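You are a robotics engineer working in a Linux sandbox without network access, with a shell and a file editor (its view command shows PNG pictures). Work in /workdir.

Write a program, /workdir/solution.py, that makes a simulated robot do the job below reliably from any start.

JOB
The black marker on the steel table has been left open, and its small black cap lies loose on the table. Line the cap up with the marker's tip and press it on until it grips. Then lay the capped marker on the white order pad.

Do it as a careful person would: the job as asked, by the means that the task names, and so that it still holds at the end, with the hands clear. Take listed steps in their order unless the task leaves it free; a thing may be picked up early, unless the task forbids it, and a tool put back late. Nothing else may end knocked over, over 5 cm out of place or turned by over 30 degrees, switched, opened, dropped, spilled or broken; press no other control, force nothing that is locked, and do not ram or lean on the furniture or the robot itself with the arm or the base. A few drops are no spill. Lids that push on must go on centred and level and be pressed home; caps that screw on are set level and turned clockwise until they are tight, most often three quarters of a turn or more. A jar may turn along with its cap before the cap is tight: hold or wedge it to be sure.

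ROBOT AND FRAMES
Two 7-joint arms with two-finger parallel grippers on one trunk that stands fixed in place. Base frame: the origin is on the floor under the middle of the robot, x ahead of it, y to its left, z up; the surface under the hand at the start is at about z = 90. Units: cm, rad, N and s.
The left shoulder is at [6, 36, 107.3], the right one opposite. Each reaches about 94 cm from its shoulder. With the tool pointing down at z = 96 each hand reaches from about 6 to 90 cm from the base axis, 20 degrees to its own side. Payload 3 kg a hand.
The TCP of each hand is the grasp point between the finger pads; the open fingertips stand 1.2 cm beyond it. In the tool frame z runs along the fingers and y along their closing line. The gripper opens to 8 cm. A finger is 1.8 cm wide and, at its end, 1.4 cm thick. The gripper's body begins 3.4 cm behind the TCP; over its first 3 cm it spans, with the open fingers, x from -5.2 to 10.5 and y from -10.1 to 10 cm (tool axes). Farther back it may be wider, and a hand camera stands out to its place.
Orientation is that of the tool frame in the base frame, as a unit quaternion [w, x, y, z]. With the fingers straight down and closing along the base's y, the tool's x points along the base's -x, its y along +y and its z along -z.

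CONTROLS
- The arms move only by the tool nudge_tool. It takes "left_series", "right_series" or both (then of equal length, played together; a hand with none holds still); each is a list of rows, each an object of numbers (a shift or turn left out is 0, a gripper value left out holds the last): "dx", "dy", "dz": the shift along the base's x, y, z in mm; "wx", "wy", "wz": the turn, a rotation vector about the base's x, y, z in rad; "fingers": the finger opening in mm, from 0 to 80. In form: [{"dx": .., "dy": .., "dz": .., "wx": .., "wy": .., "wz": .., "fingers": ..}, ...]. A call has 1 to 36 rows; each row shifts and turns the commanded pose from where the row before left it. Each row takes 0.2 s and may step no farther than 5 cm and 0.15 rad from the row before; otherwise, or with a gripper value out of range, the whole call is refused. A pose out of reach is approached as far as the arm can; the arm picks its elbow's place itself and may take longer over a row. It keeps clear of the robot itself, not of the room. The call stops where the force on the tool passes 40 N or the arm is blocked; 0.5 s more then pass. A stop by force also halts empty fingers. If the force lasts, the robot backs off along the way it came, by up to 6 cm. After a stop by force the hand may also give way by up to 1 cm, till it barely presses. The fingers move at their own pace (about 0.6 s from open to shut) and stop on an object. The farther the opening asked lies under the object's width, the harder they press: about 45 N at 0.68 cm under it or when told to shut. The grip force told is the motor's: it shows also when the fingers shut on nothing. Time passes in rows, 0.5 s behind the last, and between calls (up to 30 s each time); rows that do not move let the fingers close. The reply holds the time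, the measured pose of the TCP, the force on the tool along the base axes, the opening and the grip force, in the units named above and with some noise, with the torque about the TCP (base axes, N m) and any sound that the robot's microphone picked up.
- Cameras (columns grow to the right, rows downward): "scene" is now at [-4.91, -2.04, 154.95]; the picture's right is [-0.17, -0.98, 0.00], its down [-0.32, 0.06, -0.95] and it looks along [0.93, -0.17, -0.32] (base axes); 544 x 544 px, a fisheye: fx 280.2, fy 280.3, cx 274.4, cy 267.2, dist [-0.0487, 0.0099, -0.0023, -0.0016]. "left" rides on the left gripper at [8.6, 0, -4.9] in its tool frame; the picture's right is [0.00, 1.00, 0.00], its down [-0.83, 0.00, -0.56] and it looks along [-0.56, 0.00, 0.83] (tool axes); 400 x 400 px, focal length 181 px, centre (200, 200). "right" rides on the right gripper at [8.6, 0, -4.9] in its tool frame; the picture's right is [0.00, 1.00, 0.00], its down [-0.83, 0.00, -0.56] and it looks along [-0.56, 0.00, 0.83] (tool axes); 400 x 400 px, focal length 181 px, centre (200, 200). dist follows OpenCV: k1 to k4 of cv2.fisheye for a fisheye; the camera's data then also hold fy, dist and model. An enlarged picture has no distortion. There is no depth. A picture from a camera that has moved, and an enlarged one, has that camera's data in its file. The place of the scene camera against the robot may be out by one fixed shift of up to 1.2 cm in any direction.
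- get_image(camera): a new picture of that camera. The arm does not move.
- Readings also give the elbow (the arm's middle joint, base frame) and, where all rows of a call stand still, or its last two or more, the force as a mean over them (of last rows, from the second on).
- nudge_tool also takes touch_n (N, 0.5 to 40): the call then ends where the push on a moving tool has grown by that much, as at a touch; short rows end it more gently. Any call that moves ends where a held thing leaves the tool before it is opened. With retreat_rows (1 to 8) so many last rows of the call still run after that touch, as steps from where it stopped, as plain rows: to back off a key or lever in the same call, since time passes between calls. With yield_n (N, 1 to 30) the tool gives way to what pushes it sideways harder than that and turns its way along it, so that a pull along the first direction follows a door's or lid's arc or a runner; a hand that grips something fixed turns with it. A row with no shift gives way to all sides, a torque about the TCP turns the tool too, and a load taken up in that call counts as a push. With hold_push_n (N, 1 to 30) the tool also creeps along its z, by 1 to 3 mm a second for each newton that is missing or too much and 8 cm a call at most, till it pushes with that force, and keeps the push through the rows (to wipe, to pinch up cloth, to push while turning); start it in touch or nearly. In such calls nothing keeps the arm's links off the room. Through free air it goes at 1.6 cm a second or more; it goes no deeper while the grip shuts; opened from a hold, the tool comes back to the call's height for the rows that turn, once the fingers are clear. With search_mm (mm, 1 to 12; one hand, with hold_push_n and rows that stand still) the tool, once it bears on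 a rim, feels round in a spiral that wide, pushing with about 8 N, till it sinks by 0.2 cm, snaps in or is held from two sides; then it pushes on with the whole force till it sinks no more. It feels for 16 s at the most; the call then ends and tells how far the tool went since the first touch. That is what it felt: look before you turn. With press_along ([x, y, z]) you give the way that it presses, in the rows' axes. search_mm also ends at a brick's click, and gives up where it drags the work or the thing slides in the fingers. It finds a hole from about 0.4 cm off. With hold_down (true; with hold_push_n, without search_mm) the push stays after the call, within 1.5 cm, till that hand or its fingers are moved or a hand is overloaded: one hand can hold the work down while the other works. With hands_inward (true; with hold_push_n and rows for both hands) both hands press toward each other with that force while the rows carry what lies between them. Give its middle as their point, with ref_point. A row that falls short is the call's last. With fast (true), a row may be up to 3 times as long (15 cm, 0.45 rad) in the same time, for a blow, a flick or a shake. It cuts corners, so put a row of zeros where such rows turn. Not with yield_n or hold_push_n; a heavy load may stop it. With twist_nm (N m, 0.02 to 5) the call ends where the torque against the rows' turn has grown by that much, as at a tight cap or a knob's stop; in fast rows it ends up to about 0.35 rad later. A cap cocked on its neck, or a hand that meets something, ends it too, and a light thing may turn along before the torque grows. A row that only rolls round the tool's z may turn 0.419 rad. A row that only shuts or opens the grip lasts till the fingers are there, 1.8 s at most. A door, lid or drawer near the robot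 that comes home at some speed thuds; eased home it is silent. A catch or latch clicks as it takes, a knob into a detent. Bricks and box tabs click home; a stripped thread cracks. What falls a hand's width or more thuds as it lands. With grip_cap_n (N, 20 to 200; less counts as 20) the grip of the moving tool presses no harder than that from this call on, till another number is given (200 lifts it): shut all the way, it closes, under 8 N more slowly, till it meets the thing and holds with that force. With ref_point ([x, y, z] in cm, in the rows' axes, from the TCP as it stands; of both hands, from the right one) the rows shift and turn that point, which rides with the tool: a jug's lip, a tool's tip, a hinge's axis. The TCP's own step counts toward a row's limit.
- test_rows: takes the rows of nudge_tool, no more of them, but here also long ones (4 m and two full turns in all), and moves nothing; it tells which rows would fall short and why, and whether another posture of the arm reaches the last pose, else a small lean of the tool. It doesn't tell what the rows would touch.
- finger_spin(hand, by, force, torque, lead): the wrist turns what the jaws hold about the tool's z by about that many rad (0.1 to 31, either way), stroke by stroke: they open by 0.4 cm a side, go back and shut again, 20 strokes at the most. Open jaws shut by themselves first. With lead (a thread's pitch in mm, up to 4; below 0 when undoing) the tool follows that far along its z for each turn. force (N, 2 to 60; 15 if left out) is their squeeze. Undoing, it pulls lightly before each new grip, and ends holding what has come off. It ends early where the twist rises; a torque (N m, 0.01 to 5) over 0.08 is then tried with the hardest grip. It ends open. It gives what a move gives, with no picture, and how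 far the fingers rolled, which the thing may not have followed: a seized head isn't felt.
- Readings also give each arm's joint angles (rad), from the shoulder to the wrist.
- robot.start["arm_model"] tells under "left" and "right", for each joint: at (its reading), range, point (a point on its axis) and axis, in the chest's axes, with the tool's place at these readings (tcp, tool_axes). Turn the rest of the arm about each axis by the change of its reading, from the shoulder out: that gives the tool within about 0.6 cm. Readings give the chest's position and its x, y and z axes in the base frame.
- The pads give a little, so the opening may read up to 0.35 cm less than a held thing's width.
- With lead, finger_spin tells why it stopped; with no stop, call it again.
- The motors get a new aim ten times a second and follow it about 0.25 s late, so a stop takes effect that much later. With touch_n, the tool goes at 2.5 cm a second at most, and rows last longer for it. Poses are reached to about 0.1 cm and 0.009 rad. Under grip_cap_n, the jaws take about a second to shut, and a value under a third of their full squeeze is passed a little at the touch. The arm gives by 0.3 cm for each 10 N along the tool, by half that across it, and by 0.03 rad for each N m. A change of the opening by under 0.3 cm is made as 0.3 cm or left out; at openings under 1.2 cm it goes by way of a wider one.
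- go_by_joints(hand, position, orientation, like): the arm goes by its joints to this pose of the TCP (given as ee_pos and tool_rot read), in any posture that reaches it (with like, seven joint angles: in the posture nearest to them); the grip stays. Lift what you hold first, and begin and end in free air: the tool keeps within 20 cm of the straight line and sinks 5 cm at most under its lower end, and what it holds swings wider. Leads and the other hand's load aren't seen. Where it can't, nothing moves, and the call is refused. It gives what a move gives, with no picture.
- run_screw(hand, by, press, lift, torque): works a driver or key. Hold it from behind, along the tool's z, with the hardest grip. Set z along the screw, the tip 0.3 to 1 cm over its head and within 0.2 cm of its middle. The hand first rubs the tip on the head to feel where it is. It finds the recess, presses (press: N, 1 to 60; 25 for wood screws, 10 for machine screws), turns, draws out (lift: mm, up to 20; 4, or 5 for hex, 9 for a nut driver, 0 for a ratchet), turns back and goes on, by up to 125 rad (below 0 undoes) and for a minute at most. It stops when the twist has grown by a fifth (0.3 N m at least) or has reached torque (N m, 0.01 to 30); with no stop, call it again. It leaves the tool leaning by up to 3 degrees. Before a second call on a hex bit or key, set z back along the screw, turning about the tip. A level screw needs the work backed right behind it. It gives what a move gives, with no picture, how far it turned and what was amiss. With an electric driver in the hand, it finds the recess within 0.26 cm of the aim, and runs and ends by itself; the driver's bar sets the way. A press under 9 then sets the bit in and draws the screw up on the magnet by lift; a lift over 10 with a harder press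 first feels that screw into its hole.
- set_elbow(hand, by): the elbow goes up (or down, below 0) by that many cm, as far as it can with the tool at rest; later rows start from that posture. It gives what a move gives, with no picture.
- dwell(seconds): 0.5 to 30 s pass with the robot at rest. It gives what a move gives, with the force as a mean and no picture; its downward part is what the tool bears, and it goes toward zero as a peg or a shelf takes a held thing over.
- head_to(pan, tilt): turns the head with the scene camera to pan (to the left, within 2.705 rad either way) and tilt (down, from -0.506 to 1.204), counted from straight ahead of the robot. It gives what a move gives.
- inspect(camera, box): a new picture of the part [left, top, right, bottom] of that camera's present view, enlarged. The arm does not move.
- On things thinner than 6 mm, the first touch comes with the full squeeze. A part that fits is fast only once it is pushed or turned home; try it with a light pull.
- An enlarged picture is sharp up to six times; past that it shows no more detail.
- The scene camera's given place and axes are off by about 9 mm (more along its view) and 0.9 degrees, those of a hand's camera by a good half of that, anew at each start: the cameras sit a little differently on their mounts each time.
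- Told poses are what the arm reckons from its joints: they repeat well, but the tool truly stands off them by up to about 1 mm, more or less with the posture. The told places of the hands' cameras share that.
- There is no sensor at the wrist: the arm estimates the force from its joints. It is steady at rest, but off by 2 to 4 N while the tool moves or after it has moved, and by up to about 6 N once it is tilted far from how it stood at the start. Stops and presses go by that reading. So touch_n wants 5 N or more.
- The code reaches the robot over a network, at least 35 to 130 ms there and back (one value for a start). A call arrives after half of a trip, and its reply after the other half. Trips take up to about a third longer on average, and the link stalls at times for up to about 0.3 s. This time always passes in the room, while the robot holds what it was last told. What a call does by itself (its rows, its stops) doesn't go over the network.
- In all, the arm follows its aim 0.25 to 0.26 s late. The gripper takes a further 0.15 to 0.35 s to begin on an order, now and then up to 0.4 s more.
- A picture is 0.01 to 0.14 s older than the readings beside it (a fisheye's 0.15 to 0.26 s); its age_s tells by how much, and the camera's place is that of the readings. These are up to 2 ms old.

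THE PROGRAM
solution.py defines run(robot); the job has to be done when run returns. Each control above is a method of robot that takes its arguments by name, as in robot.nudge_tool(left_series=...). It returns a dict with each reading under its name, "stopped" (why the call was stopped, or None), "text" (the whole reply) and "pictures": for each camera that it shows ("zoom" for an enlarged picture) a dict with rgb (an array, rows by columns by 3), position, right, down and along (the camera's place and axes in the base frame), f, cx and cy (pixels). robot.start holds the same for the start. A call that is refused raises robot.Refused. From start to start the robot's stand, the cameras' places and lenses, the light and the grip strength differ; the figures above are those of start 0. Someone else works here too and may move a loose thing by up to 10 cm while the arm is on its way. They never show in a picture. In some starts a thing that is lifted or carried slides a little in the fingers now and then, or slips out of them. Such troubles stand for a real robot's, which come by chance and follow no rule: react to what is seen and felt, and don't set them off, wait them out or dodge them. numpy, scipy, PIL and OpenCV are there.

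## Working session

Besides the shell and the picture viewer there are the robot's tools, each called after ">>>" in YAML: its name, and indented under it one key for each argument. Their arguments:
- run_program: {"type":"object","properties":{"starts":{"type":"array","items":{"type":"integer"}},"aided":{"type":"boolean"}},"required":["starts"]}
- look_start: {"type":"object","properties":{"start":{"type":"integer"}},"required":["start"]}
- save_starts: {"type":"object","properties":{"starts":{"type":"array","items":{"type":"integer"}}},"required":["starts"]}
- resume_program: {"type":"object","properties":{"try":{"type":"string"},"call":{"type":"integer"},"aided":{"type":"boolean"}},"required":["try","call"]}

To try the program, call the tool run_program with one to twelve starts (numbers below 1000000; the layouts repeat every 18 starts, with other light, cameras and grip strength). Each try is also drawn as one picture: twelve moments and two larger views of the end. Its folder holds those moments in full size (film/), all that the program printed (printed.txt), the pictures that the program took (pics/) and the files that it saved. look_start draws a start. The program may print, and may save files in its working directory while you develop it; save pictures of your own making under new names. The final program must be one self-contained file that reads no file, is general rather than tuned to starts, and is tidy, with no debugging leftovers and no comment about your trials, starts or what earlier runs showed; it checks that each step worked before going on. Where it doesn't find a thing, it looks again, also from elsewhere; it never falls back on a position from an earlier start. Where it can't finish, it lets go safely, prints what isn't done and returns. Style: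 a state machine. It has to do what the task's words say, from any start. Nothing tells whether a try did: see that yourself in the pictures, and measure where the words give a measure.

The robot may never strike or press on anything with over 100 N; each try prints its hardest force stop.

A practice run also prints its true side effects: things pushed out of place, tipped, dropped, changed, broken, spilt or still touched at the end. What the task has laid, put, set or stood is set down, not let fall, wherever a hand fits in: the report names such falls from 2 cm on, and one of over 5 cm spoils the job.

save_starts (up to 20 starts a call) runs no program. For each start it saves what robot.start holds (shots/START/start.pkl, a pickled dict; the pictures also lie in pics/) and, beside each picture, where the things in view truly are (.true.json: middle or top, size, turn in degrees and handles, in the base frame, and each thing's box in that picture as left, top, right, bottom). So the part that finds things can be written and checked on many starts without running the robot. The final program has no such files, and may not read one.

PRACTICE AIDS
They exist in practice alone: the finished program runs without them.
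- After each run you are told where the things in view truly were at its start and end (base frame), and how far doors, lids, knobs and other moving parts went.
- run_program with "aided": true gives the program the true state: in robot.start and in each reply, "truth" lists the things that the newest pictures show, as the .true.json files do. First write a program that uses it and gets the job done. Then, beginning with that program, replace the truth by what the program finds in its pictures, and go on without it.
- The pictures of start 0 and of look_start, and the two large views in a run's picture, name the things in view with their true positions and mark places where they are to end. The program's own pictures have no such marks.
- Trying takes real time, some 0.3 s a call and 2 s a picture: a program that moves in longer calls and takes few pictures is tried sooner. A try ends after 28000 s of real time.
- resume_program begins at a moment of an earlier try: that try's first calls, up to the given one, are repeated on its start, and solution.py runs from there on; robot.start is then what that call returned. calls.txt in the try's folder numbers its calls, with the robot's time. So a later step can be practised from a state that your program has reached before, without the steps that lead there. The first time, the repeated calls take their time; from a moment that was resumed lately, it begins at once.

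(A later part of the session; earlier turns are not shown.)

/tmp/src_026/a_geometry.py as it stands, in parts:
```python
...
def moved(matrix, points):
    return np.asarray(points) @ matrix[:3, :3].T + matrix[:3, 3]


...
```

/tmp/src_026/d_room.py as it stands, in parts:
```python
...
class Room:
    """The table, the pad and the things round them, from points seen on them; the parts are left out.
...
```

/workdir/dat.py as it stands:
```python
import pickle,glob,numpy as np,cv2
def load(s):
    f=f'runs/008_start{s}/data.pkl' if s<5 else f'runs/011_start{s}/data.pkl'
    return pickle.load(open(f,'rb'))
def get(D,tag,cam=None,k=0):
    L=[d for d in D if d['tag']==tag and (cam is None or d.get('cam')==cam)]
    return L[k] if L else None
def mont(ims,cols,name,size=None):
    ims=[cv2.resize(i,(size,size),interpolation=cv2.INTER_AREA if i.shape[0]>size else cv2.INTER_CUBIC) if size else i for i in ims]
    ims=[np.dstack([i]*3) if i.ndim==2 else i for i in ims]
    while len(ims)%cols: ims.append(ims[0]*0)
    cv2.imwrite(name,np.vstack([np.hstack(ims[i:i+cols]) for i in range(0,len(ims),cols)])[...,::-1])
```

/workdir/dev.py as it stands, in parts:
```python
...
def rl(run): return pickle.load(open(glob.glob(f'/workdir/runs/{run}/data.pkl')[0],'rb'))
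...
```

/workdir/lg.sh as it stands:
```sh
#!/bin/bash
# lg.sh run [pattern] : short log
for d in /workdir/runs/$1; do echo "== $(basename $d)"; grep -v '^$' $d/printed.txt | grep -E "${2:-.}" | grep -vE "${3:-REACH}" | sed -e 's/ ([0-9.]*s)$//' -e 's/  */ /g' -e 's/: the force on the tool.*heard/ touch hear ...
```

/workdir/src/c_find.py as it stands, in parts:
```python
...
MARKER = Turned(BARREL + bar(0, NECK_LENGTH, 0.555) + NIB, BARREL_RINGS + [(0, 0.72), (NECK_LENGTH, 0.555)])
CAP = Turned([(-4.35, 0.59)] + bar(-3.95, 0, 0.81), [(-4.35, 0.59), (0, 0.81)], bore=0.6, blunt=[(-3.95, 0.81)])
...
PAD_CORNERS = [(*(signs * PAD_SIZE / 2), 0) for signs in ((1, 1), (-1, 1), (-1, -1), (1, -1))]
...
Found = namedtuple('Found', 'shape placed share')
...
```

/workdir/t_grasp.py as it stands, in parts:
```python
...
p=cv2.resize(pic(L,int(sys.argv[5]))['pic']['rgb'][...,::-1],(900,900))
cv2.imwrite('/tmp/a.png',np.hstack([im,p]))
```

```bash
cd /workdir && sed -n 110,243p src/b_fit.py && cat src/c_find.py src/d_held.py
```

```text
        rays = points[:, None] + unit(sighting.view.eye - points)[:, None] * span(0.2, 9, 0.25)[:, None]
        for shape, placed in others + list(blockers):
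            seen &= ~shape.contains(moved(inverse(placed), rays), 0.04).any(1)
        outlines.append(Outline(*(part[seen] for part in outline)))
    return outlines


def fit(sightings_at, spread, reaches, blockers=(), start=0.0):
    """Finds the numbers for which sightings_at(numbers) lies on the pictures' edges.

    spread says how far from zero each number is expected, and reaches how far edges are sought in each
    round. Also returns, for each sighting, the share of its outline that found an edge.
    """
    spread = np.asarray(spread, float)
    numbers = np.zeros(len(spread)) + start
    for reach in reaches:
        sightings = sightings_at(numbers)
        outlines = outlines_of(sightings, blockers)
        used = [k for k, outline in enumerate(outlines) if len(outline.points) >= 5]
        if not used:
            return numbers, np.zeros(len(sightings))
        edges = [sightings[k].view.edges_near(outlines[k], sightings[k].placed, reach) for k in used]
        owner = np.concatenate([np.full(len(outlines[k].points), k) for k in used])
        targets, normals, weights = (np.concatenate(part) for part in zip(*edges))
        scale = np.array([max(0.7, 0.25 * reach * s.view.pixels_per_cm(s.placed[:3, 3])) for s in sightings])[owner]

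        def misses(values):
            now = sightings_at(values)
            pixels = [now[k].view.project(moved(now[k].placed, outlines[k].points)) for k in used]
            return ((np.concatenate(pixels) - targets) * normals).sum(1) / scale

        miss = misses(numbers)
        slopes = np.column_stack([(misses(numbers + step) - miss) / 0.01 for step in 0.01 * np.diag(spread)])
        change = np.zeros(len(spread))
        for _ in range(6):
            weighted = slopes.T * (0.5 * weights / (1 + (miss + slopes @ change) ** 2 / 2))
            change = -np.linalg.solve(weighted @ slopes + np.eye(len(spread)), weighted @ miss + numbers / spread)
        numbers = numbers + change * spread
    on_edge = (np.abs(misses(numbers)) < 1.8) * np.minimum(1, weights / 0.4)
    return numbers, np.array([on_edge[owner == k].mean() if k in used else 0.0 for k in range(len(sightings))])


# ---------------------------------------------------------------------------------------------
# Shapes
# ---------------------------------------------------------------------------------------------
class Turned:
    """A body of revolution about its z axis, given as (z, radius) from the rear end to the working end.

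    Its rings show as lines wherever they are in view, its blunt rings only against the background.
    """

    def __init__(self, profile, rings, bore=0.0, blunt=()):
        self.z, self.radius = np.array(profile, float).T
        self.bore = bore
        self.length = float(self.z[-1] - self.z[0])
        self.middle = (self.z[0] + self.z[-1]) / 2
        sides = []
        for (z0, r0), (z1, r1) in zip(profile, profile[1:]):
            count = int((z1 - z0) / 0.16)
            sides += [(z0 + (z1 - z0) * t, r0 + (r1 - r0) * t, (r1 - r0) / (z1 - z0))
                      for t in (np.arange(count) + 0.5) / max(count, 1)]
        self.sides = np.array(sides)
        self.rings = np.array([(z, r, angle, (z, r) not in blunt) for z, r in [*rings, *blunt, (self.z[-1], bore)]
                               for angle in np.linspace(0, 2 * np.pi, int((72 if r == bore else 36) * r), endpoint=False)])

    def contains(self, points, margin=0.0):
        z = points[..., 2]
        within = (z > self.z[0] - margin) & (z < self.z[-1] + margin)
        return within & (np.hypot(points[..., 0], points[..., 1]) < np.interp(z, self.z, self.radius) + margin)

    def axis(self):
        return span(self.z[0], self.z[-1], 1.0)[:, None] * Z

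    def distance(self, points):
        nearest = np.clip(points[..., 2:], self.z[0], self.z[-1]) * Z
        return np.linalg.norm(points - nearest, axis=-1) - self.radius.max()

    def outline(self, eye):
        z, radius, slope = np.tile(self.sides, (2, 1)).T
        cosine = (radius + slope * (eye[2] - z)) / max(np.hypot(eye[0], eye[1]), 1e-3)
        angle = heading_of(eye) + np.repeat([1, -1], len(self.sides)) * np.arccos(np.clip(cosine, -1, 1))
        points = np.column_stack([radius * np.cos(angle), radius * np.sin(angle), z])[np.abs(cosine) < 1]
        along = np.column_stack([slope * np.cos(angle), slope * np.sin(angle), z * 0 + 1])[np.abs(cosine) < 1]
        z, radius, angle, sharp = self.rings.T
        on_ring = np.append(np.zeros(len(points), bool), sharp > 0)
        points = np.vstack([points, np.column_stack([radius * np.cos(angle), radius * np.sin(angle), z])])
        along = np.vstack([along, np.column_stack([-np.sin(angle), np.cos(angle), z * 0])])
        to_eye = unit(eye - points)
        across = unit(np.cross(along, to_eye))
        depths = 0.05 * np.arange(1, 36) + 0.004 * np.arange(1, 36) ** 2
        rays = points[:, None] + to_eye[:, None] * np.concatenate([depths, [0], -depths])[:, None]
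        ahead, behind = (self.contains(rays + side * across[:, None]).any(1) for side in (0.06, -0.06))
        hidden = self.contains(rays[:, :len(depths)], -0.015).any(1)
        clear = ~hidden & (np.linalg.norm(np.cross(unit(along), to_eye), axis=1) > 0.25)
        seen = clear & (on_ring | (ahead != behind))
        on_bore = on_ring & np.isclose(np.hypot(*points.T[:2]), self.bore)
        darker = np.where(on_bore, np.sign((across * points)[:, :2].sum(1)), behind.astype(int) - ahead)
        return Outline(points[seen], across[seen], darker[seen])


class Lines:
    """Straight edges, each given as start, end, the direction across it and which side is darker."""

    def __init__(self, lines, step):
        parts = [(np.add(start, t * np.subtract(end, start)), across, darker) for start, end, across, darker in lines
                 for t in np.linspace(0, 1, int(np.linalg.norm(np.subtract(end, start)) / step) + 1)]
        self.edges = Outline(*(np.array(part, float) for part in zip(*parts)))

    def contains(self, points, margin=0.0):
        return np.zeros(points.shape[:-1], bool)

    def outline(self, eye):
        return self.edges


class Boxes:
    """A solid made of boxes, each given as its ranges in x, y and z."""

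    def __init__(self, boxes):
        self.boxes = np.array(boxes, float)

    def distance(self, points):
        gaps = [np.abs(points - box.mean(1)) - np.ptp(box, axis=1) / 2 for box in self.boxes]
        return np.min([np.linalg.norm(np.maximum(gap, 0), axis=-1) + np.minimum(gap.max(-1), 0) for gap in gaps], 0)

    def contains(self, points, margin=0.0):
        return np.any([((points >= box[:, 0] - margin) & (points <= box[:, 1] + margin)).all(-1)
                       for box in self.boxes], 0)

    def surface(self, step):
        points = [(grid(*(span(low, high, step) for low, high in box)), box) for box in self.boxes]
        return np.vstack([p[np.isclose(p[:, :, None], box).any((1, 2))] for p, box in points])


def bar(z_from, z_to, radius):
    return [(z_from, radius), (z_to, radius)]


# The marker's origin is the shoulder on which the cap seats; the cap's origin is the middle of its mouth.
BARREL = [(-10.08, 0.57)] + bar(-9.78, -8.1, 0.72) + bar(-8.1, -1.57, 0.748) + bar(-1.57, 0, 0.72)
BARREL_RINGS = [BARREL[0], (-8.1, 0.748), (-1.57, 0.748)]
NECK_LENGTH, TIP_LENGTH = 1.8, 3.28
NIB = [(NECK_LENGTH, 0.32), (2.6, 0.18), (3.12, 0.155), (TIP_LENGTH, 0.06)]
MARKER = Turned(BARREL + bar(0, NECK_LENGTH, 0.555) + NIB, BARREL_RINGS + [(0, 0.72), (NECK_LENGTH, 0.555)])
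CAP = Turned([(-4.35, 0.59)] + bar(-3.95, 0, 0.81), [(-4.35, 0.59), (0, 0.81)], bore=0.6, blunt=[(-3.95, 0.81)])
CAPPED = Turned(BARREL + bar(0, 3.95, 0.81) + [(4.35, 0.59)], BARREL_RINGS + [(0, 0.81), (4.35, 0.59)])

TABLE = 90.0
PAD_SIZE, PAD_HEIGHT = np.array([19.7, 12.2]), 0.75
PAD_CORNERS = [(*(signs * PAD_SIZE / 2), 0) for signs in ((1, 1), (-1, 1), (-1, -1), (1, -1))]
PAD_SIDES = [Lines([(start, end, unit(np.add(start, end)), -1)], 0.3)
             for start, end in zip(PAD_CORNERS, PAD_CORNERS[1:] + PAD_CORNERS[:1])]


def finger_edges(opening):
    """The borders of the two dark finger pads in the tool frame."""
    lines = []
    for side in (1, -1):
        def at(x, y, z):
            return x, side * (opening / 2 + y), z
        lines += [(at(0.717, 0.945, -0.6), at(0.717, 0.945, 0.5), side * Y, 1),
                  (at(0.717, 0.2, 0.92), at(0.717, 0.75, 0.92), Z, 1),
                  (at(0.7, 0.83, -0.597), at(-0.7, 0.775, -0.681), side * Y, 1),
                  (at(-0.85, 0.2, -0.681), at(-0.85, 0.65, -0.681), -Z, 1),
                  (at(0.717, 0.2, -0.597), at(0.717, 0.7, -0.597), Z, 0)]
    return Lines(lines, 0.08)


# ---------------------------------------------------------------------------------------------
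# Finding things
# ---------------------------------------------------------------------------------------------
Found = namedtuple('Found', 'shape placed share')
Found.__doc__ = """A thing, its pose, and the share of its outline that the picture bears out."""


def surest(results):
    return max(results, key=lambda found: found.share, default=Found(None, None, 0.0))


def best_shift(sightings, shifts, slack, blockers=()):
    """The shift under which the sightings' outlines have the most support, and that support."""
    support = sum(sighting.view.support(outline, sighting.placed, shifts, slack)
                  for sighting, outline in zip(sightings, outlines_of(sightings, blockers)))
    return support.max(), shifts[support.argmax()]


def leading(guesses, count):
    """The guesses with the highest scores; the score stands first in each."""
    return sorted(guesses, key=lambda guess: -guess[0])[:count]


def camera_error(views, openings, tool):
    """How the fingers must be moved to lie where the pictures show them, and how well they then fit."""
    camera = views[0].camera
    sightings = [Sighting(view, finger_edges(opening), tool) for view, opening in zip(views, openings)]
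    across = span(-1.4, 1.4, 0.07)
    sight = aimed((0, 0, 0), tool[:3, 3] - camera[:3, 3], camera[:3, 0])
    guesses = [best_shift(sightings, moved(sight, grid(across, across, [depth])), 0.06)
               for depth in span(-1.7, 1.7, 0.12)]
    results = []
    for _, shift in leading(guesses, 3):
        def error(numbers):
            return camera @ motion(numbers) @ inverse(camera) @ pose(shift)
        numbers, shares = fit(lambda n: [s._replace(placed=error(n) @ tool) for s in sightings],
                              [0.4] * 3 + [0.004] * 3, (0.15, 0.08, 0.05, 0.04))
        results.append((shares.mean(), error(numbers)))
    return leading(results, 1)[0]


def lying(shape, middle, heading):
    return aimed(middle, level(heading), Z) @ pose(-shape.middle * Z)


def standing(shape, middle):
    return aimed(middle, -Z, X) @ pose(-shape.middle * Z)


def stands(placed):
    return abs(placed[2, 2]) > 0.9


def middle_of(found):
    return moved(found.placed, found.shape.middle * Z)


def ground_under(found):
    return middle_of(found)[2] - (found.shape.length / 2 if stands(found.placed) else found.shape.radius.max())


def set_on(ground, found, eye):
    """The part moved along the line of sight until it rests at this height."""
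    sight = middle_of(found) - eye
    return found._replace(placed=pose(sight * (ground - ground_under(found)) / sight[2]) @ found.placed)


def likeness(sighting, blockers):
    """How much the picture looks like the part: edges all along its outline, dark grey within, lighter round it."""
    view, shape, placed = sighting
    eye = moved(inverse(placed), view.eye)
    outline = outlines_of([sighting], blockers)[0]
    z, radius = outline.points[:, 2], np.hypot(*outline.points.T[:2])
    border = (outline.darker != 0) & ~np.isclose(radius, shape.bore)
    if border.sum() < 12:
        return 0.0
    pixels, normals = view.trace(outline, placed)
    edges, _, weights = view.edges_near(outline, placed, 0.12)
    scale = view.pixels_per_cm(placed[:3, 3])
    on_edge = (np.linalg.norm(edges - pixels, axis=1) < max(1.2, 0.045 * scale)) * np.minimum(1, weights / 0.35)
    at_end = np.isclose(z, shape.z[0]) | np.isclose(z, shape.z[-1])
    stretch = np.where(at_end, -1 - (z > shape.middle), 2 * ((z - shape.z[0]) // 2.25) + (np.cross(outline.points, eye)[:, 2] > 0))
    stretches = [on_edge[border & (stretch == k)] for k in np.unique(stretch)]
    worst = sorted(part.mean() for part in stretches if len(part) >= 4)[:3]

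    def colours(depths):
        outward = scale * (outline.darker[:, None] * normals)[:, None] * depths[..., None]
        return np.log(sampled(view.rgb, (pixels[:, None] + outward)[border]) + 8)

    inside = colours(-radius[:, None] * [0.25, 0.5, 0.8])
    shade = np.median(inside)
    lighter_round = (colours(span(0.75, 1.35, 0.2)).mean(2) > shade + 0.1).mean() / 0.9
    grey = 1.35 - np.ptp(inside, axis=2).mean()
    even = 1.2 - np.abs(np.median(inside.mean(2), axis=1) - shade).mean()
    in_view = len(z) / len(shape.outline(eye).points) / 0.7
    return (0.8 * on_edge.mean() + 0.2 * np.mean(worst or [0])) * np.clip([lighter_round, grey, even, in_view], 0, 1).prod()


def settle(view, shape, placed, doubt, blockers):
    """Fits a resting part to the picture, starting from a pose that is right to within doubt cm."""
    start = Found(shape, placed, 0.0)
    placed = set_on(np.clip(ground_under(start), TABLE - 0.3, TABLE + PAD_HEIGHT + 0.3), start, view.eye).placed
    pixel = 1 / view.pixels_per_cm(placed[:3, 3])

    def at(numbers):
        tilt = motion([0, 0, 0, numbers[3], numbers[4], 0])
        return pose(numbers[:3]) @ placed @ pose(shape.middle * Z) @ tilt @ pose(-shape.middle * Z)

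    tilts = [0.01, 0.01] if stands(placed) else [0.2, 0.1 / shape.length]
    numbers, _ = fit(lambda n: [Sighting(view, shape, at(n))], [1, 1, 0.5] + tilts,
                     (doubt + 2 * pixel, 0.6 * doubt + pixel, 0.3 * doubt + pixel, 0.04), blockers)
    found = Found(shape, at(numbers), likeness(Sighting(view, shape, at(numbers)), blockers))
    off_the_table = abs(ground_under(found) - TABLE - PAD_HEIGHT / 2)
    return found._replace(share=found.share * np.interp(off_the_table, [1.3, 4], [1, 0.6]))


def find_near(view, shape, poses, radius, blockers):
    """The best fit of a resting part within radius of any of the given poses."""
    def shifted(placed, shifts, slack):
        support, shift = best_shift([Sighting(view, shape, placed)], shifts, slack, blockers)
        return support, pose(shift) @ placed

    slack = max(0.1, radius / 12)
    around = grid(span(-radius, radius, slack), span(-radius, radius, slack), [0])
    results = []
    for _, placed in leading([shifted(placed, around, slack) for placed in poses], 2):
        results.append(settle(view, shape, placed, 0.3, blockers))
        placed = results[-1].placed
        if not stands(placed) and results[-1].share > 0.15:
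            lengthwise = span(-3, 3, 0.04)[:, None] * placed[:3, 2]
            results.append(settle(view, shape, shifted(placed, lengthwise, 0.04)[1], 0.3, blockers))
    return surest(results)


def polished(view, found, blockers):
    """Tries a fit again from places close by, since a shadow can pass for the part's border."""
    for distance in (0.25, 0.12):
        shifts = [distance * level(heading_of(found.placed[:3, 1]) + k * np.pi / 2) for k in range(4)]
        found = surest([found] + [settle(view, found.shape, pose(shift) @ found.placed, 0.1, blockers) for shift in shifts])
    return found


def reversed_pose(part):
    return part.placed @ aimed(2 * part.shape.middle * Z, -Z, X)


def end_shade(view, cap):
    """How light the end of a lying cap that faces the camera is, against its wall."""
    end = CAP.z[-1] if moved(inverse(cap.placed), view.eye)[2] > CAP.middle else CAP.z[0]
    disc = grid(span(-0.3, 0.3, 0.1), span(-0.3, 0.3, 0.1), [end])
    wall = grid([0.8], span(-0.4, 0.4, 0.1), span(-3.3, -1, 0.2))
    shades = [np.median(sampled(view.grey, view.project(moved(cap.placed, points)))) for points in (disc, wall)]
    return shades[0] / max(shades[1], 1.0)


class Plan:
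    """A grid of cells on the table, seen from above, and the room if it has been mapped."""

    def __init__(self, middle, radius, step, room=None):
        self.step, self.room = step, room
        self.xs, self.ys = (np.arange(value - radius, value + radius, step) for value in middle[:2])
        self.shape = len(self.xs), len(self.ys)

    def points(self, height):
        return grid(self.xs, self.ys, [height]).reshape(*self.shape, 3)

    def credit(self, points):
        """Less than 1 for points off the table or within other things, whose edges can pass for a part."""
        if self.room is None:
            return np.ones(points.shape[:-1])
        on_table = np.interp(points[..., 0] - self.room.front, [-1, 0.5], [0.4, 1])
        return on_table * np.interp(self.room.distance(points), [-0.3, 1], [0.68, 1])

    def picture(self, view, height):
        """The view laid flat on the plane at this height, and where it shows that plane."""
        pixels = view.project(self.points(height))
        sigma = 0.35 * self.step * view.pixels_per_cm(view.eye + view.camera[:3, 2] * (view.eye[2] - height))
        return sampled(blurred(view.rgb, max(sigma, 0.3)), pixels), view.shows(pixels)

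    def strip_mean(self, image, heading, length, width):
        reach = int(np.hypot(length, width) / 2 / self.step) + 1
        offsets = grid(*[np.arange(-reach, reach + 1) * self.step] * 2, [0]) @ turn(heading * Z)[:3, :2]
        kernel = np.clip((np.array([length, width]) / 2 - np.abs(offsets)) / self.step + 0.5, 0, 1).prod(1)
        return cv2.filter2D(image, -1, (kernel / kernel.sum()).reshape(2 * reach + 1, -1))

    def beside(self, image, offset):
        return ndimage.shift(image, -np.round(offset[:2] / self.step), order=0, mode='nearest')

    def peaks(self, score, apart, count):
        """The cells of the highest local maxima."""
        is_peak = (score == ndimage.maximum_filter(score, int(2 * apart / self.step) + 1)) & (score > 0)
        return [tuple(cell) for cell in sorted(np.argwhere(is_peak), key=lambda c: -score[tuple(c)])[:count]]


def dark_bars(view, plan, height, length, count):
    """Middles and headings of the most distinct dark bars of about this length at this height."""
    rgb, shown = plan.picture(view, height)
    light, credit = np.log(rgb.max(2) + 10), plan.credit(plan.points(height)) ** 4
    headings = np.arange(24) * np.pi / 24
    scores = np.zeros((len(headings), *plan.shape), np.float32)
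    for heading, score in zip(headings, scores):
        along, across = level(heading), level(heading + np.pi / 2)
        piece = plan.strip_mean(light, heading, length / 4, 0.9)
        inside = np.where(shown, piece, np.inf)
        contrast = np.minimum(plan.beside(piece, 1.7 * across), plan.beside(piece, -1.7 * across)) - inside
        pieces = [plan.beside(credit * contrast, t * length * along) for t in (-0.27, 0, 0.27)]
        ends = [plan.beside(piece, side * (0.5 * length + 2.0) * along) - inside for side in (1, -1)]
        least = np.maximum(np.min(pieces + (ends if length < 6 else []), axis=0), 0)
        score[:] = least / (least + 0.15)
    best_headings = headings[ndimage.gaussian_filter1d(scores, 1, axis=0, mode='wrap').argmax(0)]
    return [(plan.points(height)[cell], best_headings[cell])
            for cell in plan.peaks(blurred(scores.max(0), 1), length / 6 + 1, count)]


def lies_alike(one, other, distance):
    """Whether two fits put the part at the same place."""
    ends = [moved(found.placed, found.shape.axis()[[0, -1]]) for found in (one, other)]
    reversed_too = [ends[1][::-1]] if one.shape is CAPPED else []
    return any(np.linalg.norm((ends[0] - end)[:, :2], axis=1).max() < distance for end in [ends[1]] + reversed_too)


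def part_guesses(view, plan, shapes):
    """Places in the plan where the view shows something like one of the shapes, each with its likely poses."""
    length, count = shapes[0].length, min(12, round(len(plan.xs) * plan.step / shapes[0].length) + 1)
    guesses = [(shape, [lying(shape, middle, heading + flip + offset / length) for offset in (-0.9, 0, 0.9)])
               for middle, heading in dark_bars(view, plan, TABLE + 0.9, length, count)
               for shape in shapes for flip in (0, np.pi)]
    if CAP in shapes:
        guesses += [(CAP, [standing(CAP, middle)]) for middle, _ in dark_bars(view, plan, TABLE + 2.3, 2.6, count)]
    return guesses


def find_parts(view, plan, shapes, blockers):
    """Fits of the shapes resting at different places in the plan, apart from the blockers; the best first."""
    def merit(found):
        return found.share * np.percentile(plan.credit(moved(found.placed, found.shape.axis())), 25)

    fits = [find_near(view, shape, poses, 1 + shape.length / 12, blockers)
            for shape, poses in part_guesses(view, plan, shapes)]
    results, taken = [], list(blockers)
    for found in sorted(fits, key=merit, reverse=True):
        if all(shape.distance(moved(inverse(placed), middle_of(found))) > 0.4 for shape, placed in taken):
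            results.append(polished(view, found, blockers) if found.share > 0.25 and len(results) < 2 else found)
            taken.append((found.shape, found.placed))
    return [found._replace(share=merit(found)) for found in sorted(results, key=merit, reverse=True)]


def find_pad(view, plan, blockers):
    """The best fit of the order pad, a light rectangle, anywhere in the plan."""
    rgb, shown = plan.picture(view, TABLE + PAD_HEIGHT)
    light = np.log(rgb.min(2) + 10)
    shown = ndimage.binary_erosion(shown, iterations=3)
    light = light[tuple(ndimage.distance_transform_edt(~shown, return_distances=False, return_indices=True))]
    headings = span(-np.pi / 2, np.pi / 2, 0.08)
    scores = np.zeros((len(headings), *plan.shape))
    for heading, score in zip(headings, scores):
        for quarter, (reach, length) in enumerate([PAD_SIZE, PAD_SIZE[::-1]] * 2):
            outward = level(heading + quarter * np.pi / 2)
            strip = np.where(shown, plan.strip_mean(light, heading_of(outward), 1.0, length - 2), np.nan)
            step = plan.beside(strip, (reach / 2 - 0.7) * outward) - plan.beside(strip, (reach / 2 + 0.7) * outward)
            score += np.nan_to_num(np.maximum(step, -0.03) / (np.abs(step) + 0.15))
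    results = []
    for cell in plan.peaks(scores.max(0), 3.0, 8):
        start = pose(plan.points(TABLE + PAD_HEIGHT)[cell]) @ turn(headings[scores[:, cell[0], cell[1]].argmax()] * Z)

        def at(numbers):
            return start @ motion([*numbers[:3], 0, 0, numbers[3]])

        numbers, shares = fit(lambda n: [Sighting(view, side, at(n)) for side in PAD_SIDES],
                              [1, 1, 0.3, 0.1], (1.2, 0.8, 0.5, 0.4, 0.3), blockers)
        results.append(Found(None, at(numbers), shares.mean()))
    return surest(results)


# ---------------------------------------------------------------------------------------------
# Measuring how the parts sit in the hands
# ---------------------------------------------------------------------------------------------
Hold = namedtuple('Hold', 'shape grip')
Hold.__doc__ = """A held part and its pose in the tool frame."""


def likely_grips(views, tool, hold, blockers, play):
    """Roughly where a held part may sit: between the pads it can slide, by up to play cm, and pivot.

    Gives the two likeliest grips and then the likeliest one without a pivot.
    """
    along, slack = hold.grip[:3, 2], max(0.04, play / 20)
    steps = grid(span(-play, play, slack), span(-0.2, 0.2, 0.1), span(-play / 2, play / 2, slack))
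    shifts = steps @ np.array([along, Y, np.cross(along, Y)]) @ tool[:3, :3].T

    def guess(pivot):
        grip = turn(pivot * Y) @ hold.grip
        sightings = [Sighting(view, hold.shape, tool @ grip) for view in views]
        support, shift = best_shift(sightings, shifts, slack, blockers)
        return support - 0.3 * abs(pivot) / hold.shape.length, pose(shift @ tool[:3, :3]) @ grip

    guesses = [guess(pivot) for pivot in span(-0.25 * play, 0.25 * play, 0.25 / hold.shape.length)]
    scores = np.array([score for score, _ in guesses])
    peaks = [guesses[k] for k in np.flatnonzero(scores == ndimage.maximum_filter1d(scores, 3))]
    return [grip for _, grip in leading(peaks, 2) + [guess(0.0)]]


def registered(view, parts, blockers):
    """The view with its camera shifted sideways so that parts whose poses are known lie on their pictures."""
    view = copy(view)
    for radius, slack in ((4.5, 0.15), (0.5, 0.04)):
        shifts = grid(*[span(-radius, radius, slack)] * 2) @ view.camera[:3, :2].T
        shift = best_shift([Sighting(view, *part) for part in parts], shifts, slack, blockers)[1]
        view.camera = pose(-shift) @ view.camera
    return view


Measure = namedtuple('Measure', 'score shares holds places errors views')
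Measure.__doc__ = """A fit of both held parts: the share of each outline that each view bears out, the holds, the
poses of the parts, and how far the two hands and the scene camera stand off their told poses."""


def fit_holds(views, tools, holds, blockers, errors=np.zeros(18)):
    """Fits both held parts to the pictures of the two hands' cameras and, last, the scene camera."""
    frame = pose((tools[0] + tools[1])[:3, 3] / 2, views[2].camera[:3, :3])

    def state(numbers):
        motions = [motion(six) for six in numbers.reshape(-1, 6)]
        offsets = [frame @ error @ inverse(frame) for error in motions[2:]]
        now = [hold._replace(grip=slide @ hold.grip) for hold, slide in zip(holds, motions)]
        return now, [offset @ tool @ hold.grip for offset, tool, hold in zip(offsets, tools, now)], offsets

    def sightings_at(numbers):
        _, places, offsets = state(numbers)
        return [Sighting(view, hold.shape, inverse(offset) @ placed)
                for view, offset in zip(views, offsets) for hold, placed in zip(holds, places)]

    slide, hand, head = [0.3, 0.05, 0.3, 0.008, 0.04, 0.008], [0.1] * 3 + [0.004] * 3, [0.2, 0.2, 1.0] + [0.014] * 3
    numbers, shares = fit(sightings_at, 2 * slide + 2 * hand + head, (0.2, 0.14, 0.1, 0.07, 0.05, 0.04, 0.03),
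                          blockers, np.append(np.zeros(12), errors))
    return Measure(np.sqrt(shares).sum(), shares.reshape(3, 2), *state(numbers)[:2], numbers[12:], views)


def measure_holds(views, tools, holds, blockers, play):
    """Where the cap and the marker sit in the hands: the best fit from many starts."""
    def with_marker(grip):
        scene = registered(views[2], [(CAP, tools[0] @ cap.grip), (MARKER, tools[1] @ grip)], blockers)
        return fit_holds([*views[:2], scene], tools, [cap, Hold(MARKER, grip)], blockers)

    def with_cap(grip, errors):
        return fit_holds(best.views, tools, [Hold(CAP, grip), best.holds[1]], blockers, errors)

    cap, marker = holds
    grips = likely_grips(views[:2], tools[1], marker, blockers + [(CAP, tools[0] @ cap.grip)], play)
    best, = leading(map(with_marker, grips + [marker.grip]), 1)
    grips = likely_grips(best.views, tools[0], cap, blockers + [(MARKER, tools[1] @ best.holds[1].grip)], play / 2)
    best, = leading([best] + [with_cap(grip, np.zeros(18)) for grip in grips], 1)
    for _ in range(3):
        score, grip = best.score, best.holds[0].grip
        pivoted = [with_cap(grip @ turn(pivot * X), best.errors) for pivot in (-0.1, -0.05, 0.05, 0.1)]
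        shifted = [with_cap(grip, best.errors + side * shift) for shift in 0.25 * np.eye(3, 18) for side in (1, -1)]
        best, = leading([best] + pivoted + shifted, 1)
        if best.score < score + 0.04:
            break
    return best
```

```bash
cd /workdir && W=170 ./lg.sh '027_start12[2367]' '^[A-Z]|pick_up|oriented|hover|EXC|let_go' 'REACH' | head -120
```

```text
== 027_start122
 [48 #41] hover left cost 0.4 [62.73 -5.95 93.3 ] r[ 0. 0. -23.] open 4.0 usable True clear 1.0
 [49 #46] hover left cost 0.4 [62.11 -6.04 93.3 ] r[ 0. 0. -23.] open 4.0 usable True clear 1.5
 [51 #51] hover left cost 0.4 [62.12 -6.04 93.3 ] r[ 0. 0. -23.] open 4.0 usable True clear 1.5
 [58 #55] pick_up left gap 1.63 F 21.8 grip [0.02 0. 3.3 ] [-0. 0. 1.]
 [70 #73] hover right cost 12.8 [69.56 -9.32 91.4 ] r[ 0. 0. 13.] open 2.3 usable False clear 0.3
 [73 #79] oriented MARKER [ 63.08 -11.07 90.64] 12 sh 0.87 TRUE ker[62.6, -11.0, 90.8]-78.0/90 cap[62.2, 15.8, 96.8]-45.0/0
 [80 #84] hover right cost 1.1 [ 62. -11.3 91.53] r[ 1. -10. 12.] open 4.0 usable True clear 1.1
 [82 #89] hover right cost 1.1 [ 61.79 -11.27 91.53] r[ 1. -10. 12.] open 4.0 usable True clear 1.1
 [89 #93] pick_up right gap 1.38 F 22.0 grip [-4.34 0. 1.46] [-0.99 0. 0.15]
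DROPPED from [ 60.7 4.56 103.83] [([63.8, -1.6, 90.9], 90)]
LINE_UP: the part has slipped out of the left hand
 [133 #147] oriented CAP [63.51 -1.45 90.14] 77 sh 0.74 TRUE ker[65.9, -26.3, 99.1]-121.0/100 cap[63.8, -1.6, 90.9]-13.0/90
TAKE_CAP: there is no room to take the part with the left hand
TAKE_CAP: there is no room to take the part with the left hand
TAKE_CAP: there is no room to take the part with the left hand
 [152 #173] let_go right MARKER [ 60.24 -11.95 90.74] 76 sh 1.00
 [244 #249] oriented CAP [63.5 -1.44 90.28] -97 sh 0.78 TRUE ker[60.2, -12.1, 90.7]-13.0/90 cap[63.8, -1.6, 90.9]-13.0/90
 [250 #255] hover left cost 14.8 [63.34 -2.81 91.66] r[ 17. -20. 82.] open 4.0 usable False clear -0.5
 [252 #260] hover left cost 14.7 [63.68 -2.38 91.66] r[ 16. -20. 75.] open 4.0 usable False clear -0.5
 [254 #265] hover left cost 14.7 [63.75 -2.33 91.66] r[ 16. -20. 75.] open 4.0 usable False clear -0.6
 [260 #268] pick_up left gap 1.89 F 22.4 grip [1.1 0. 0.53] [ 0.93 0. -0.36]
TAKE_CAP: there is no room to put the part down
 [274 #282] hover right cost 2.0 [ 59.91 -14.13 91.4 ] r[ 0. 0. 76.] open 4.0 usable True clear 1.3
 [276 #288] hover right cost 2.6 [ 59.61 -14.57 91.4 ] r[ 0. 0. 77.] open 4.0 usable True clear 1.3
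 [278 #294] hover right cost 2.6 [ 59.61 -14.56 91.4 ] r[ 0. 0. 77.] open 4.0 usable True clear 1.4
 [285 #298] pick_up right gap 1.38 F 22.5 grip [-6.1 0. 0.56] [-1. 0. -0.01]
DROPPED from [ 59.38 4.99 108.26] [([60.8, 5.2, 91.4], 90)]
LINE_UP: the part has slipped out of the left hand
TAKE_CAP: there is no room to look from above
TAKE_CAP: there is no room to look from above
TAKE_CAP: there is no room to look from above
 [325 #376] let_go right MARKER [68.07 -8.94 90.73] 57 sh 1.00
 [397 #436] oriented CAP [60.99 5.13 91.3 ] 101 sh 0.96 TRUE ker[67.9, -9.1, 90.7]-33.0/90 cap[60.8, 5.2, 91.4]-170.0/90
 [409 #445] hover left cost 12.7 [60.74 6.48 92.15] r[ 0. 0. -79.] open 4.0 usable False clear 0.2
 [411 #450] hover left cost 12.7 [60.49 6.34 92.15] r[ 0. 0. -80.] open 4.0 usable False clear -0.4
 [417 #453] pick_up left gap 1.82 F 22.2 grip [0.83 0. 0.56] [ 1. 0. -0.01]
 [434 #463] let_go left CAP [60.12 -8.98 90.77] -84 sh 1.00
 [439 #470] hover left cost 2.4 [60.1 -8.75 91.7 ] r[-29. 26. 92.] open 4.0 usable True clear 1.3
 [441 #475] hover left cost 2.4 [60.81 -8.7 91.7 ] r[-28. 26. 92.] open 4.0 usable True clear 0.7
 [441 #479] hover left cost 2.4 [60.79 -8.68 91.7 ] r[-29. 26. 92.] open 4.0 usable True clear 0.7
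 [448 #483] pick_up left gap 1.82 F 22.1 grip [1.4 0. 2.13] [0.81 0. 0.59]
 [461 #497] hover right cost 1.0 [ 67.89 -10.5 91.76] r[ 0. 0. 57.] open 4.0 usable True clear 1.4
 [463 #501] hover right cost 1.0 [67.46 -9.92 91.4 ] r[ 0. 0. 57.] open 4.0 usable True clear 1.1
 [465 #505] hover right cost 1.0 [67.46 -9.96 91.4 ] r[ 0. 0. 57.] open 4.0 usable True clear 1.1
 [472 #509] pick_up right gap 1.38 F 22.2 grip [-4.5 0. 0.5] [-1. 0. -0.]
DROPPED from [ 63.9 7.42 103.14] [([67.2, 3.4, 90.9], 90)]
LINE_UP: the part has slipped out of the left hand
 [500 #550] oriented CAP [67.32 3.38 90.7 ] -169 sh 0.91 TRUE ker[66.0, -21.5, 97.4]-89.0/90
TAKE_CAP: there is no room to take the part with the left hand
TAKE_CAP: there is no room to take the part with the left hand
TAKE_CAP: there is no room to take the part with the left hand
 [518 #570] let_go right MARKER [64.06 -9.04 90.83] -19 sh 1.00
 [607 #637] oriented CAP [67.4 3.49 90.6 ] -169 sh 0.89 TRUE ker[63.8, -8.9, 90.7]-109.0/90 cap[67.2, 3.4, 90.9]101.0/90
TAKE_CAP: there is no room to take the part with the left hand
TAKE_CAP: there is no room to take the part with the left hand
TAKE_CAP: there is no room to take the part with the left hand
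 [698 #706] oriented CAP [67.42 3.58 90.64] -169 sh 0.85 TRUE ker[63.8, -8.9, 90.7]-109.0/90 cap[67.2, 3.4, 90.9]101.0/90
TAKE_CAP: there is no room to take the part with the left hand
TAKE_CAP: there is no room to take the part with the left hand
TAKE_CAP: there is no room to take the part with the left hand
 [769 #764] oriented CAP [67.43 3.56 90.54] -169 sh 0.91 TRUE ker[63.8, -8.9, 90.7]-109.0/90 cap[67.2, 3.4, 90.9]101.0/90
TAKE_CAP: there is no room to take the part with the left hand
TAKE_CAP: there is no room to take the part with the left hand
TAKE_CAP: there is no room to take the part with the left hand
 [859 #832] oriented CAP [67.44 3.49 90.47] -169 sh 0.88 TRUE ker[63.8, -8.9, 90.7]-109.0/90 cap[67.2, 3.4, 90.9]101.0/90
Not done: putting the cap on the marker and laying it on the order pad.
== 027_start123
 [37 #34] hover left cost 0.0 [62.09 -5.84 93.3 ] r[0. 0. 0.] open 4.0 usable True clear 1.4
 [38 #38] hover left cost 0.0 [62.19 -6.04 93.3 ] r[0. 0. 0.] open 4.0 usable True clear 1.2
 [45 #42] pick_up left gap 1.75 F 25.6 grip [-0. 0. 3.34] [0. 0. 1.]
 [55 #52] hover right cost 0.2 [68.36 -9.54 91.4 ] r[ 0. 0. 13.] open 4.0 usable True clear 1.5
 [57 #58] oriented MARKER [76.22 -9.84 90.91] 2 sh 0.87 TRUE ker[76.2, -9.9, 90.8]-88.0/90 cap[61.9, 15.7, 96.8]-35.0/0
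 [63 #62] hover right cost 21.2 [ 70.33 -10.04 91.66] r[ 0. -24. 2.] open 4.0 usable False clear -0.4
 [65 #68] hover right cost 21.2 [ 69.86 -10.09 91.66] r[ 0. -24. 2.] open 4.0 usable False clear 0.6
 [67 #74] hover right cost 21.2 [ 69.95 -10.09 91.66] r[ 0. -24. 2.] open 4.0 usable False clear 0.4
TAKE_MARKER: the part has slipped out of the right hand
 [80 #88] oriented MARKER [75.59 -9.66 91.74] 4 sh 0.77 TRUE ker[76.0, -9.8, 90.8]-86.0/90 cap[61.9, 15.7, 96.8]-36.0/0
 [92 #98] hover right cost 21.2 [ 69.71 -10.11 92.05] r[ 1. -24. 4.] open 4.0 usable False clear 1.1
 [94 #106] hover right cost 21.2 [ 69.6 -10.23 91.66] r[ 1. -24. 4.] open 4.0 usable False clear 1.0
 [100 #109] pick_up right gap 1.38 F 25.8 grip [-8.31 0. 4.32] [-0.9 0. 0.43]
TAKE_MARKER: there is no room to put the part down
DROPPED from [ 61.9 5.25 108.09] [([61.5, 8.3, 91.4], 90)]
LINE_UP: the part has slipped out of the left hand
 [144 #168] oriented CAP [61.63 8.3 91.29] -81 sh 0.97 TRUE ker[70.2, -19.8, 99.2]-66.0/118 cap[61.5, 8.3, 91.4]10.0/90
 [149 #173] hover left cost 11.4 [61.6 8.52 92.15] r[ 0. 0. -81.] open 4.0 usable False clear 1.2
 [150 #179] hover left cost 11.4 [61.32 8.33 92.15] r[ 0. 0. -81.] open 4.0 usable False clear 1.3
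 [152 #185] hover left cost 11.4 [61.36 8.39 92.15] r[ 0. 0. -81.] open 4.0 usable False clear 1.3
 [158 #188] pick_up left gap 1.8 F 26.4 grip [-2.49 0. 0.54] [-1. 0. -0.01]
TAKE_CAP: there is no room to put the part down
LINE_UP: there is no room to join the parts
LINE_UP: there is no room to join the parts
START_OVER: there is no room to put the part down
LINE_UP: there is no room to join the parts
LINE_UP: there is no room to join the parts
LINE_UP: there is no room to join the parts
START_OVER: there is no room to put the part down
LINE_UP: there is no room to join the parts
LINE_UP: there is no room to join the parts
LINE_UP: there is no room to join the parts
START_OVER: there is no room to put the part down
START_OVER: there is no room to put the part down
LINE_UP: there is no room to join the parts
LINE_UP: there is no room to join the parts
LINE_UP: there is no room to join the parts
START_OVER: there is no room to put the part down
 [211 #961] let_go right MARKER [ 70.09 -19.74 91.16] 0 sh 1.00
 [218 #964] let_go left CAP [61.36 8.13 91.46] -81 sh 1.00
Not done: putting the cap on the marker and laying it on the order pad.
== 027_start126
 [37 #35] hover left cost 0.4 [ 62.15 -10.96 93.3 ] r[ 0. 0. -23.] open 4.0 usable True clear 1.6
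 [39 #41] hover left cost 0.4 [ 62.21 -11.1 93.3 ] r[ 0. 0. -23.] open 4.0 usable True clear 1.4
 [46 #45] pick_up left gap 1.63 F 35.6 grip [0.04 0. 3.28] [0. 0. 1.]
 [56 #58] hover right cost 0.2 [ 68.34 -14.67 91.4 ] r[ 0. 0. 12.] open 4.0 usable True clear 1.5
 [57 #62] hover right cost 0.2 [ 68.39 -14.74 91.4 ] r[ 0. 0. 13.] open 4.0 usable True clear 1.5
 [64 #66] pick_up right gap 1.34 F 35.9 grip [-4.52 0. 0.7 ] [-1. 0. 0.01]
DROPPED from [ 62.05 0.89 100.73] [([61.9, -0.3, 92.8], 0)]
LINE_UP: the part has slipped out of the left hand
 [85 #96] oriented CAP [62.12 -0.36 92.74] stand sh 0.96 TRUE ker[65.9, -24.1, 97.4]-90.0/90
 [92 #100] hover left cost 0.0 [62.12 -0.36 94.05] r[0. 0. 0.] open 4.0 usable True clear 1.4
```

```bash
cd /workdir && W=170 ./lg.sh '027_start12[4567]' '^[A-Z]|pick_up|oriented|EXC|let_go' 'REACH' | uniq | head -90; cat > t_map.py <<'E'
from dev import *
import sys
ims=[]
for run in sys.argv[1:]:
    L=rl(run); r=[d for d in L if 'room' in d][0]
    room=Room(r['room'].astype(float),r['pad'],[Found(s,p,1) for s,p in zip((MARKER,CAP),r['parts'])])
    H=(room.field<0).sum(2)*.5-2
    im=cv2.applyColorMap(np.clip(H*10+(H>0)*40,0,255).astype('uint8'),cv2.COLORMAP_JET); k=4
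    im=cv2.resize(im,None,fx=k,fy=k,interpolation=cv2.INTER_NEAREST)
    def px(p): return (int((p[1]+55)*2*k),int((p[0]-35)*2*k))
    cs=moved(room.pad,PAD_CORNERS)
    for a,b in zip(cs,np.roll(cs,1,0)): cv2.line(im,px(a),px(b),(255,255,255),1)
    cv2.line(im,px((room.front,-55)),px((room.front,55)),(255,255,255),1)
    for x in range(55,105,5): cv2.putText(im,str(x),px((x,-44)),0,.4,(255,255,255))
    for y in range(-40,55,10): cv2.putText(im,str(y),px((50,y)),0,.4,(255,255,255))
    ims.append(im[80:,60:])
cv2.imwrite('/tmp/a.png',np.vstack(ims))
E
python t_map.py 027_start122 027_start126
```

```text
== 027_start124
 [47 #42] pick_up left gap 1.73 F 26.1 grip [-0.05 0. 3.41] [0.01 0. 1. ]
 [69 #67] pick_up right gap 1.39 F 26.6 grip [-8.52 0. 0.42] [-1. 0. 0.]
 [81 #83] let_go right MARKER [64.12 -9. 90.93] -19 sh 1.00
 [93 #95] pick_up right gap 1.39 F 25.8 grip [-4.54 0. 0.49] [-1. 0. 0.03]
DROPPED from [ 62.21 7.59 100.35] [([64.9, 4.0, 91.3], 103)]
LINE_UP: the part has slipped out of the left hand
 [127 #138] oriented CAP [65.12 3.87 91.14] 158 sh 0.73 TRUE ker[66.2, -21.1, 97.2]-90.0/90
TAKE_CAP: there is no room to take the part with the left hand
 [148 #161] let_go right MARKER [68.14 -9.07 91.18] 19 sh 1.00
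 [226 #228] oriented CAP [65.51 3.92 90.13] 158 sh 0.78 TRUE ker[68.1, -9.0, 90.7]-71.0/90 cap[64.9, 4.0, 91.3]-161.0/103
TAKE_CAP: there is no room to take the part with the left hand
 [317 #305] oriented CAP [65.16 3.92 91.06] 159 sh 0.80 TRUE ker[68.1, -9.0, 90.7]-71.0/90 cap[64.9, 4.0, 91.3]-161.0/103
TAKE_CAP: there is no room to take the part with the left hand
 [394 #378] oriented CAP [65.12 3.92 91.04] 159 sh 0.76 TRUE ker[68.1, -9.0, 90.7]-71.0/90 cap[64.9, 4.0, 91.3]-161.0/103
TAKE_CAP: there is no room to take the part with the left hand
 [474 #452] oriented CAP [65.29 3.9 90.75] 159 sh 0.79 TRUE ker[68.1, -9.0, 90.7]-71.0/90 cap[64.9, 4.0, 91.3]-161.0/103
Not done: putting the cap on the marker and laying it on the order pad.
== 027_start125
 [48 #42] pick_up left gap 1.72 F 29.7 grip [0.06 0. 3.38] [-0. 0. 1.]
 [68 #60] pick_up right gap 1.36 F 30.2 grip [-4.52 0. 0.66] [-1. 0. 0.]
DROPPED from [ 61.93 5.41 103.26] [([60.8, 7.0, 91.4], 90)]
LINE_UP: the part has slipped out of the left hand
 [108 #108] oriented CAP [60.89 6.95 91.49] -69 sh 0.90 TRUE ker[65.8, -19.5, 97.5]-91.0/90 cap[60.8, 7.0, 91.4]22.0/90
DROPPED from [60.64 6.9 95.08] [([60.6, 6.9, 91.4], 90)]
TAKE_CAP: the part has slipped out of the left hand
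 [151 #146] oriented CAP [60.8 6.81 91.12] -70 sh 0.97 TRUE ker[65.7, -19.5, 97.4]-91.0/90 cap[60.6, 6.9, 91.4]22.0/90
DROPPED from [60.32 6.82 95.02] [([60.3, 6.8, 91.4], 90)]
TAKE_CAP: the part has slipped out of the left hand
 [197 #190] oriented CAP [60.39 6.66 91.35] -71 sh 0.89 TRUE ker[65.7, -19.5, 97.4]-91.0/90 cap[60.3, 6.8, 91.4]22.0/90
 [215 #209] pick_up left gap 1.68 F 29.4 grip [1.11 0. 2.33] [0.73 0. 0.69]
 [296 #276] let_go right CAPPED [65.03 11.49 91.97] -14 sh 1.00
 [301 #284] oriented CAPPED [65.24 11.28 91.75] -14 sh 0.81 TRUE ker[64.5, 11.4, 91.5]-85.0/90 cap[70.0, 9.9, 91.5]77.0/90
The capped marker lies on the order pad.
== 027_start126
 [46 #45] pick_up left gap 1.63 F 35.6 grip [0.04 0. 3.28] [0. 0. 1.]
 [64 #66] pick_up right gap 1.34 F 35.9 grip [-4.52 0. 0.7 ] [-1. 0. 0.01]
DROPPED from [ 62.05 0.89 100.73] [([61.9, -0.3, 92.8], 0)]
LINE_UP: the part has slipped out of the left hand
 [85 #96] oriented CAP [62.12 -0.36 92.74] stand sh 0.96 TRUE ker[65.9, -24.1, 97.4]-90.0/90
 [98 #107] pick_up left gap 1.63 F 36.1 grip [0.01 0. 3.46] [0. 0. 1.]
DROPPED from [ 62.05 0.96 100.28] [([60.9, 3.2, 91.4], 90)]
LINE_UP: the part has slipped out of the left hand
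 [138 #157] oriented CAP [61.21 3.25 91.43] -77 sh 0.96 TRUE ker[65.9, -24.0, 97.3]-91.0/90 cap[60.9, 3.2, 91.4]13.0/90
 [158 #180] pick_up left gap 1.7 F 36.3 grip [1.45 0. 2.07] [0.83 0. 0.56]
DROPPED from [ 63.93 1.08 103.44] [([61.7, -6.2, 90.9], 90)]
LINE_UP: the part has slipped out of the left hand
 [197 #240] oriented CAP [61.92 -6.35 90.6 ] 129 sh 0.83 TRUE ker[66.0, -31.3, 97.4]-90.0/90
 [210 #255] pick_up left gap 1.82 F 36.0 grip [0.84 0. 0.51] [ 1. 0. -0.02]
TAKE_CAP: there is no room to put the part down
 [282 #316] let_go right CAPPED [64.32 6.03 91.71] -8 sh 1.00
 [286 #322] oriented CAPPED [64.43 5.38 91.61] -7 sh 0.89 TRUE ker[63.7, 5.5, 91.5]81.0/90 cap[69.3, 4.8, 91.5]-97.0/90
The capped marker lies on the order pad.
== 027_start127
 [47 #42] pick_up left gap 1.73 F 39.2 grip [0.02 0. 3.29] [0.01 0. 1. ]
 [67 #60] pick_up right gap 1.35 F 38.9 grip [-4.5 0. 0.51] [-1. 0. 0.01]
DROPPED from [ 67.1 7.5 100.33] [([67.5, 5.4, 91.5], 90)]
LINE_UP: the part has slipped out of the left hand
 [108 #115] oriented CAP [67.69 5.34 91.43] 106 sh 0.91 TRUE ker[70.9, -19.7, 97.4]-89.0/90
 [127 #143] pick_up left gap 1.84 F 39.5 grip [0.95 0. 0.48] [ 0.95 0. -0.31]
TAKE_CAP: there is no room to put the part down
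DROPPED from [ 69.12 7.94 104.55] [([76.0, 5.4, 90.9], 90)]
LINE_UP: the part has slipped out of the left hand
 [200 #225] oriented CAP [76.15 5.38 91.22] -117 sh 0.67 TRUE ker[70.9, -25.1, 97.1]-89.0/90
TAKE_CAP: there is no room to take the part with the left hand
 [219 #249] let_go right MARKER [73.02 -9.02 91.09] 19 sh 1.00
 [338 #373] oriented CAP [75.83 5.17 91.79] 67 sh 0.61 TRUE ker[72.8, -9.1, 90.7]-71.0/90 cap[76.0, 5.4, 90.9]-27.0/90
TAKE_CAP: there is no room to take the part with the left hand
SURVEY: the cap is not to be seen
TAKE_CAP: there is no room to take the part with the left hand
 [450 #484] oriented CAP [76.47 5.26 90.54] -116 sh 0.68 TRUE ker[72.8, -9.1, 90.7]-71.0/90 cap[76.0, 5.4, 90.9]-27.0/90
TAKE_CAP: there is no room to take the part with the left hand
 [587 #603] oriented CAP [76.45 5.22 90.55] -116 sh 0.64 TRUE ker[72.8, -9.1, 90.7]-71.0/90 cap[76.0, 5.4, 90.9]-27.0/90
Not done: putting the cap on the marker and laying it on the order pad.
```

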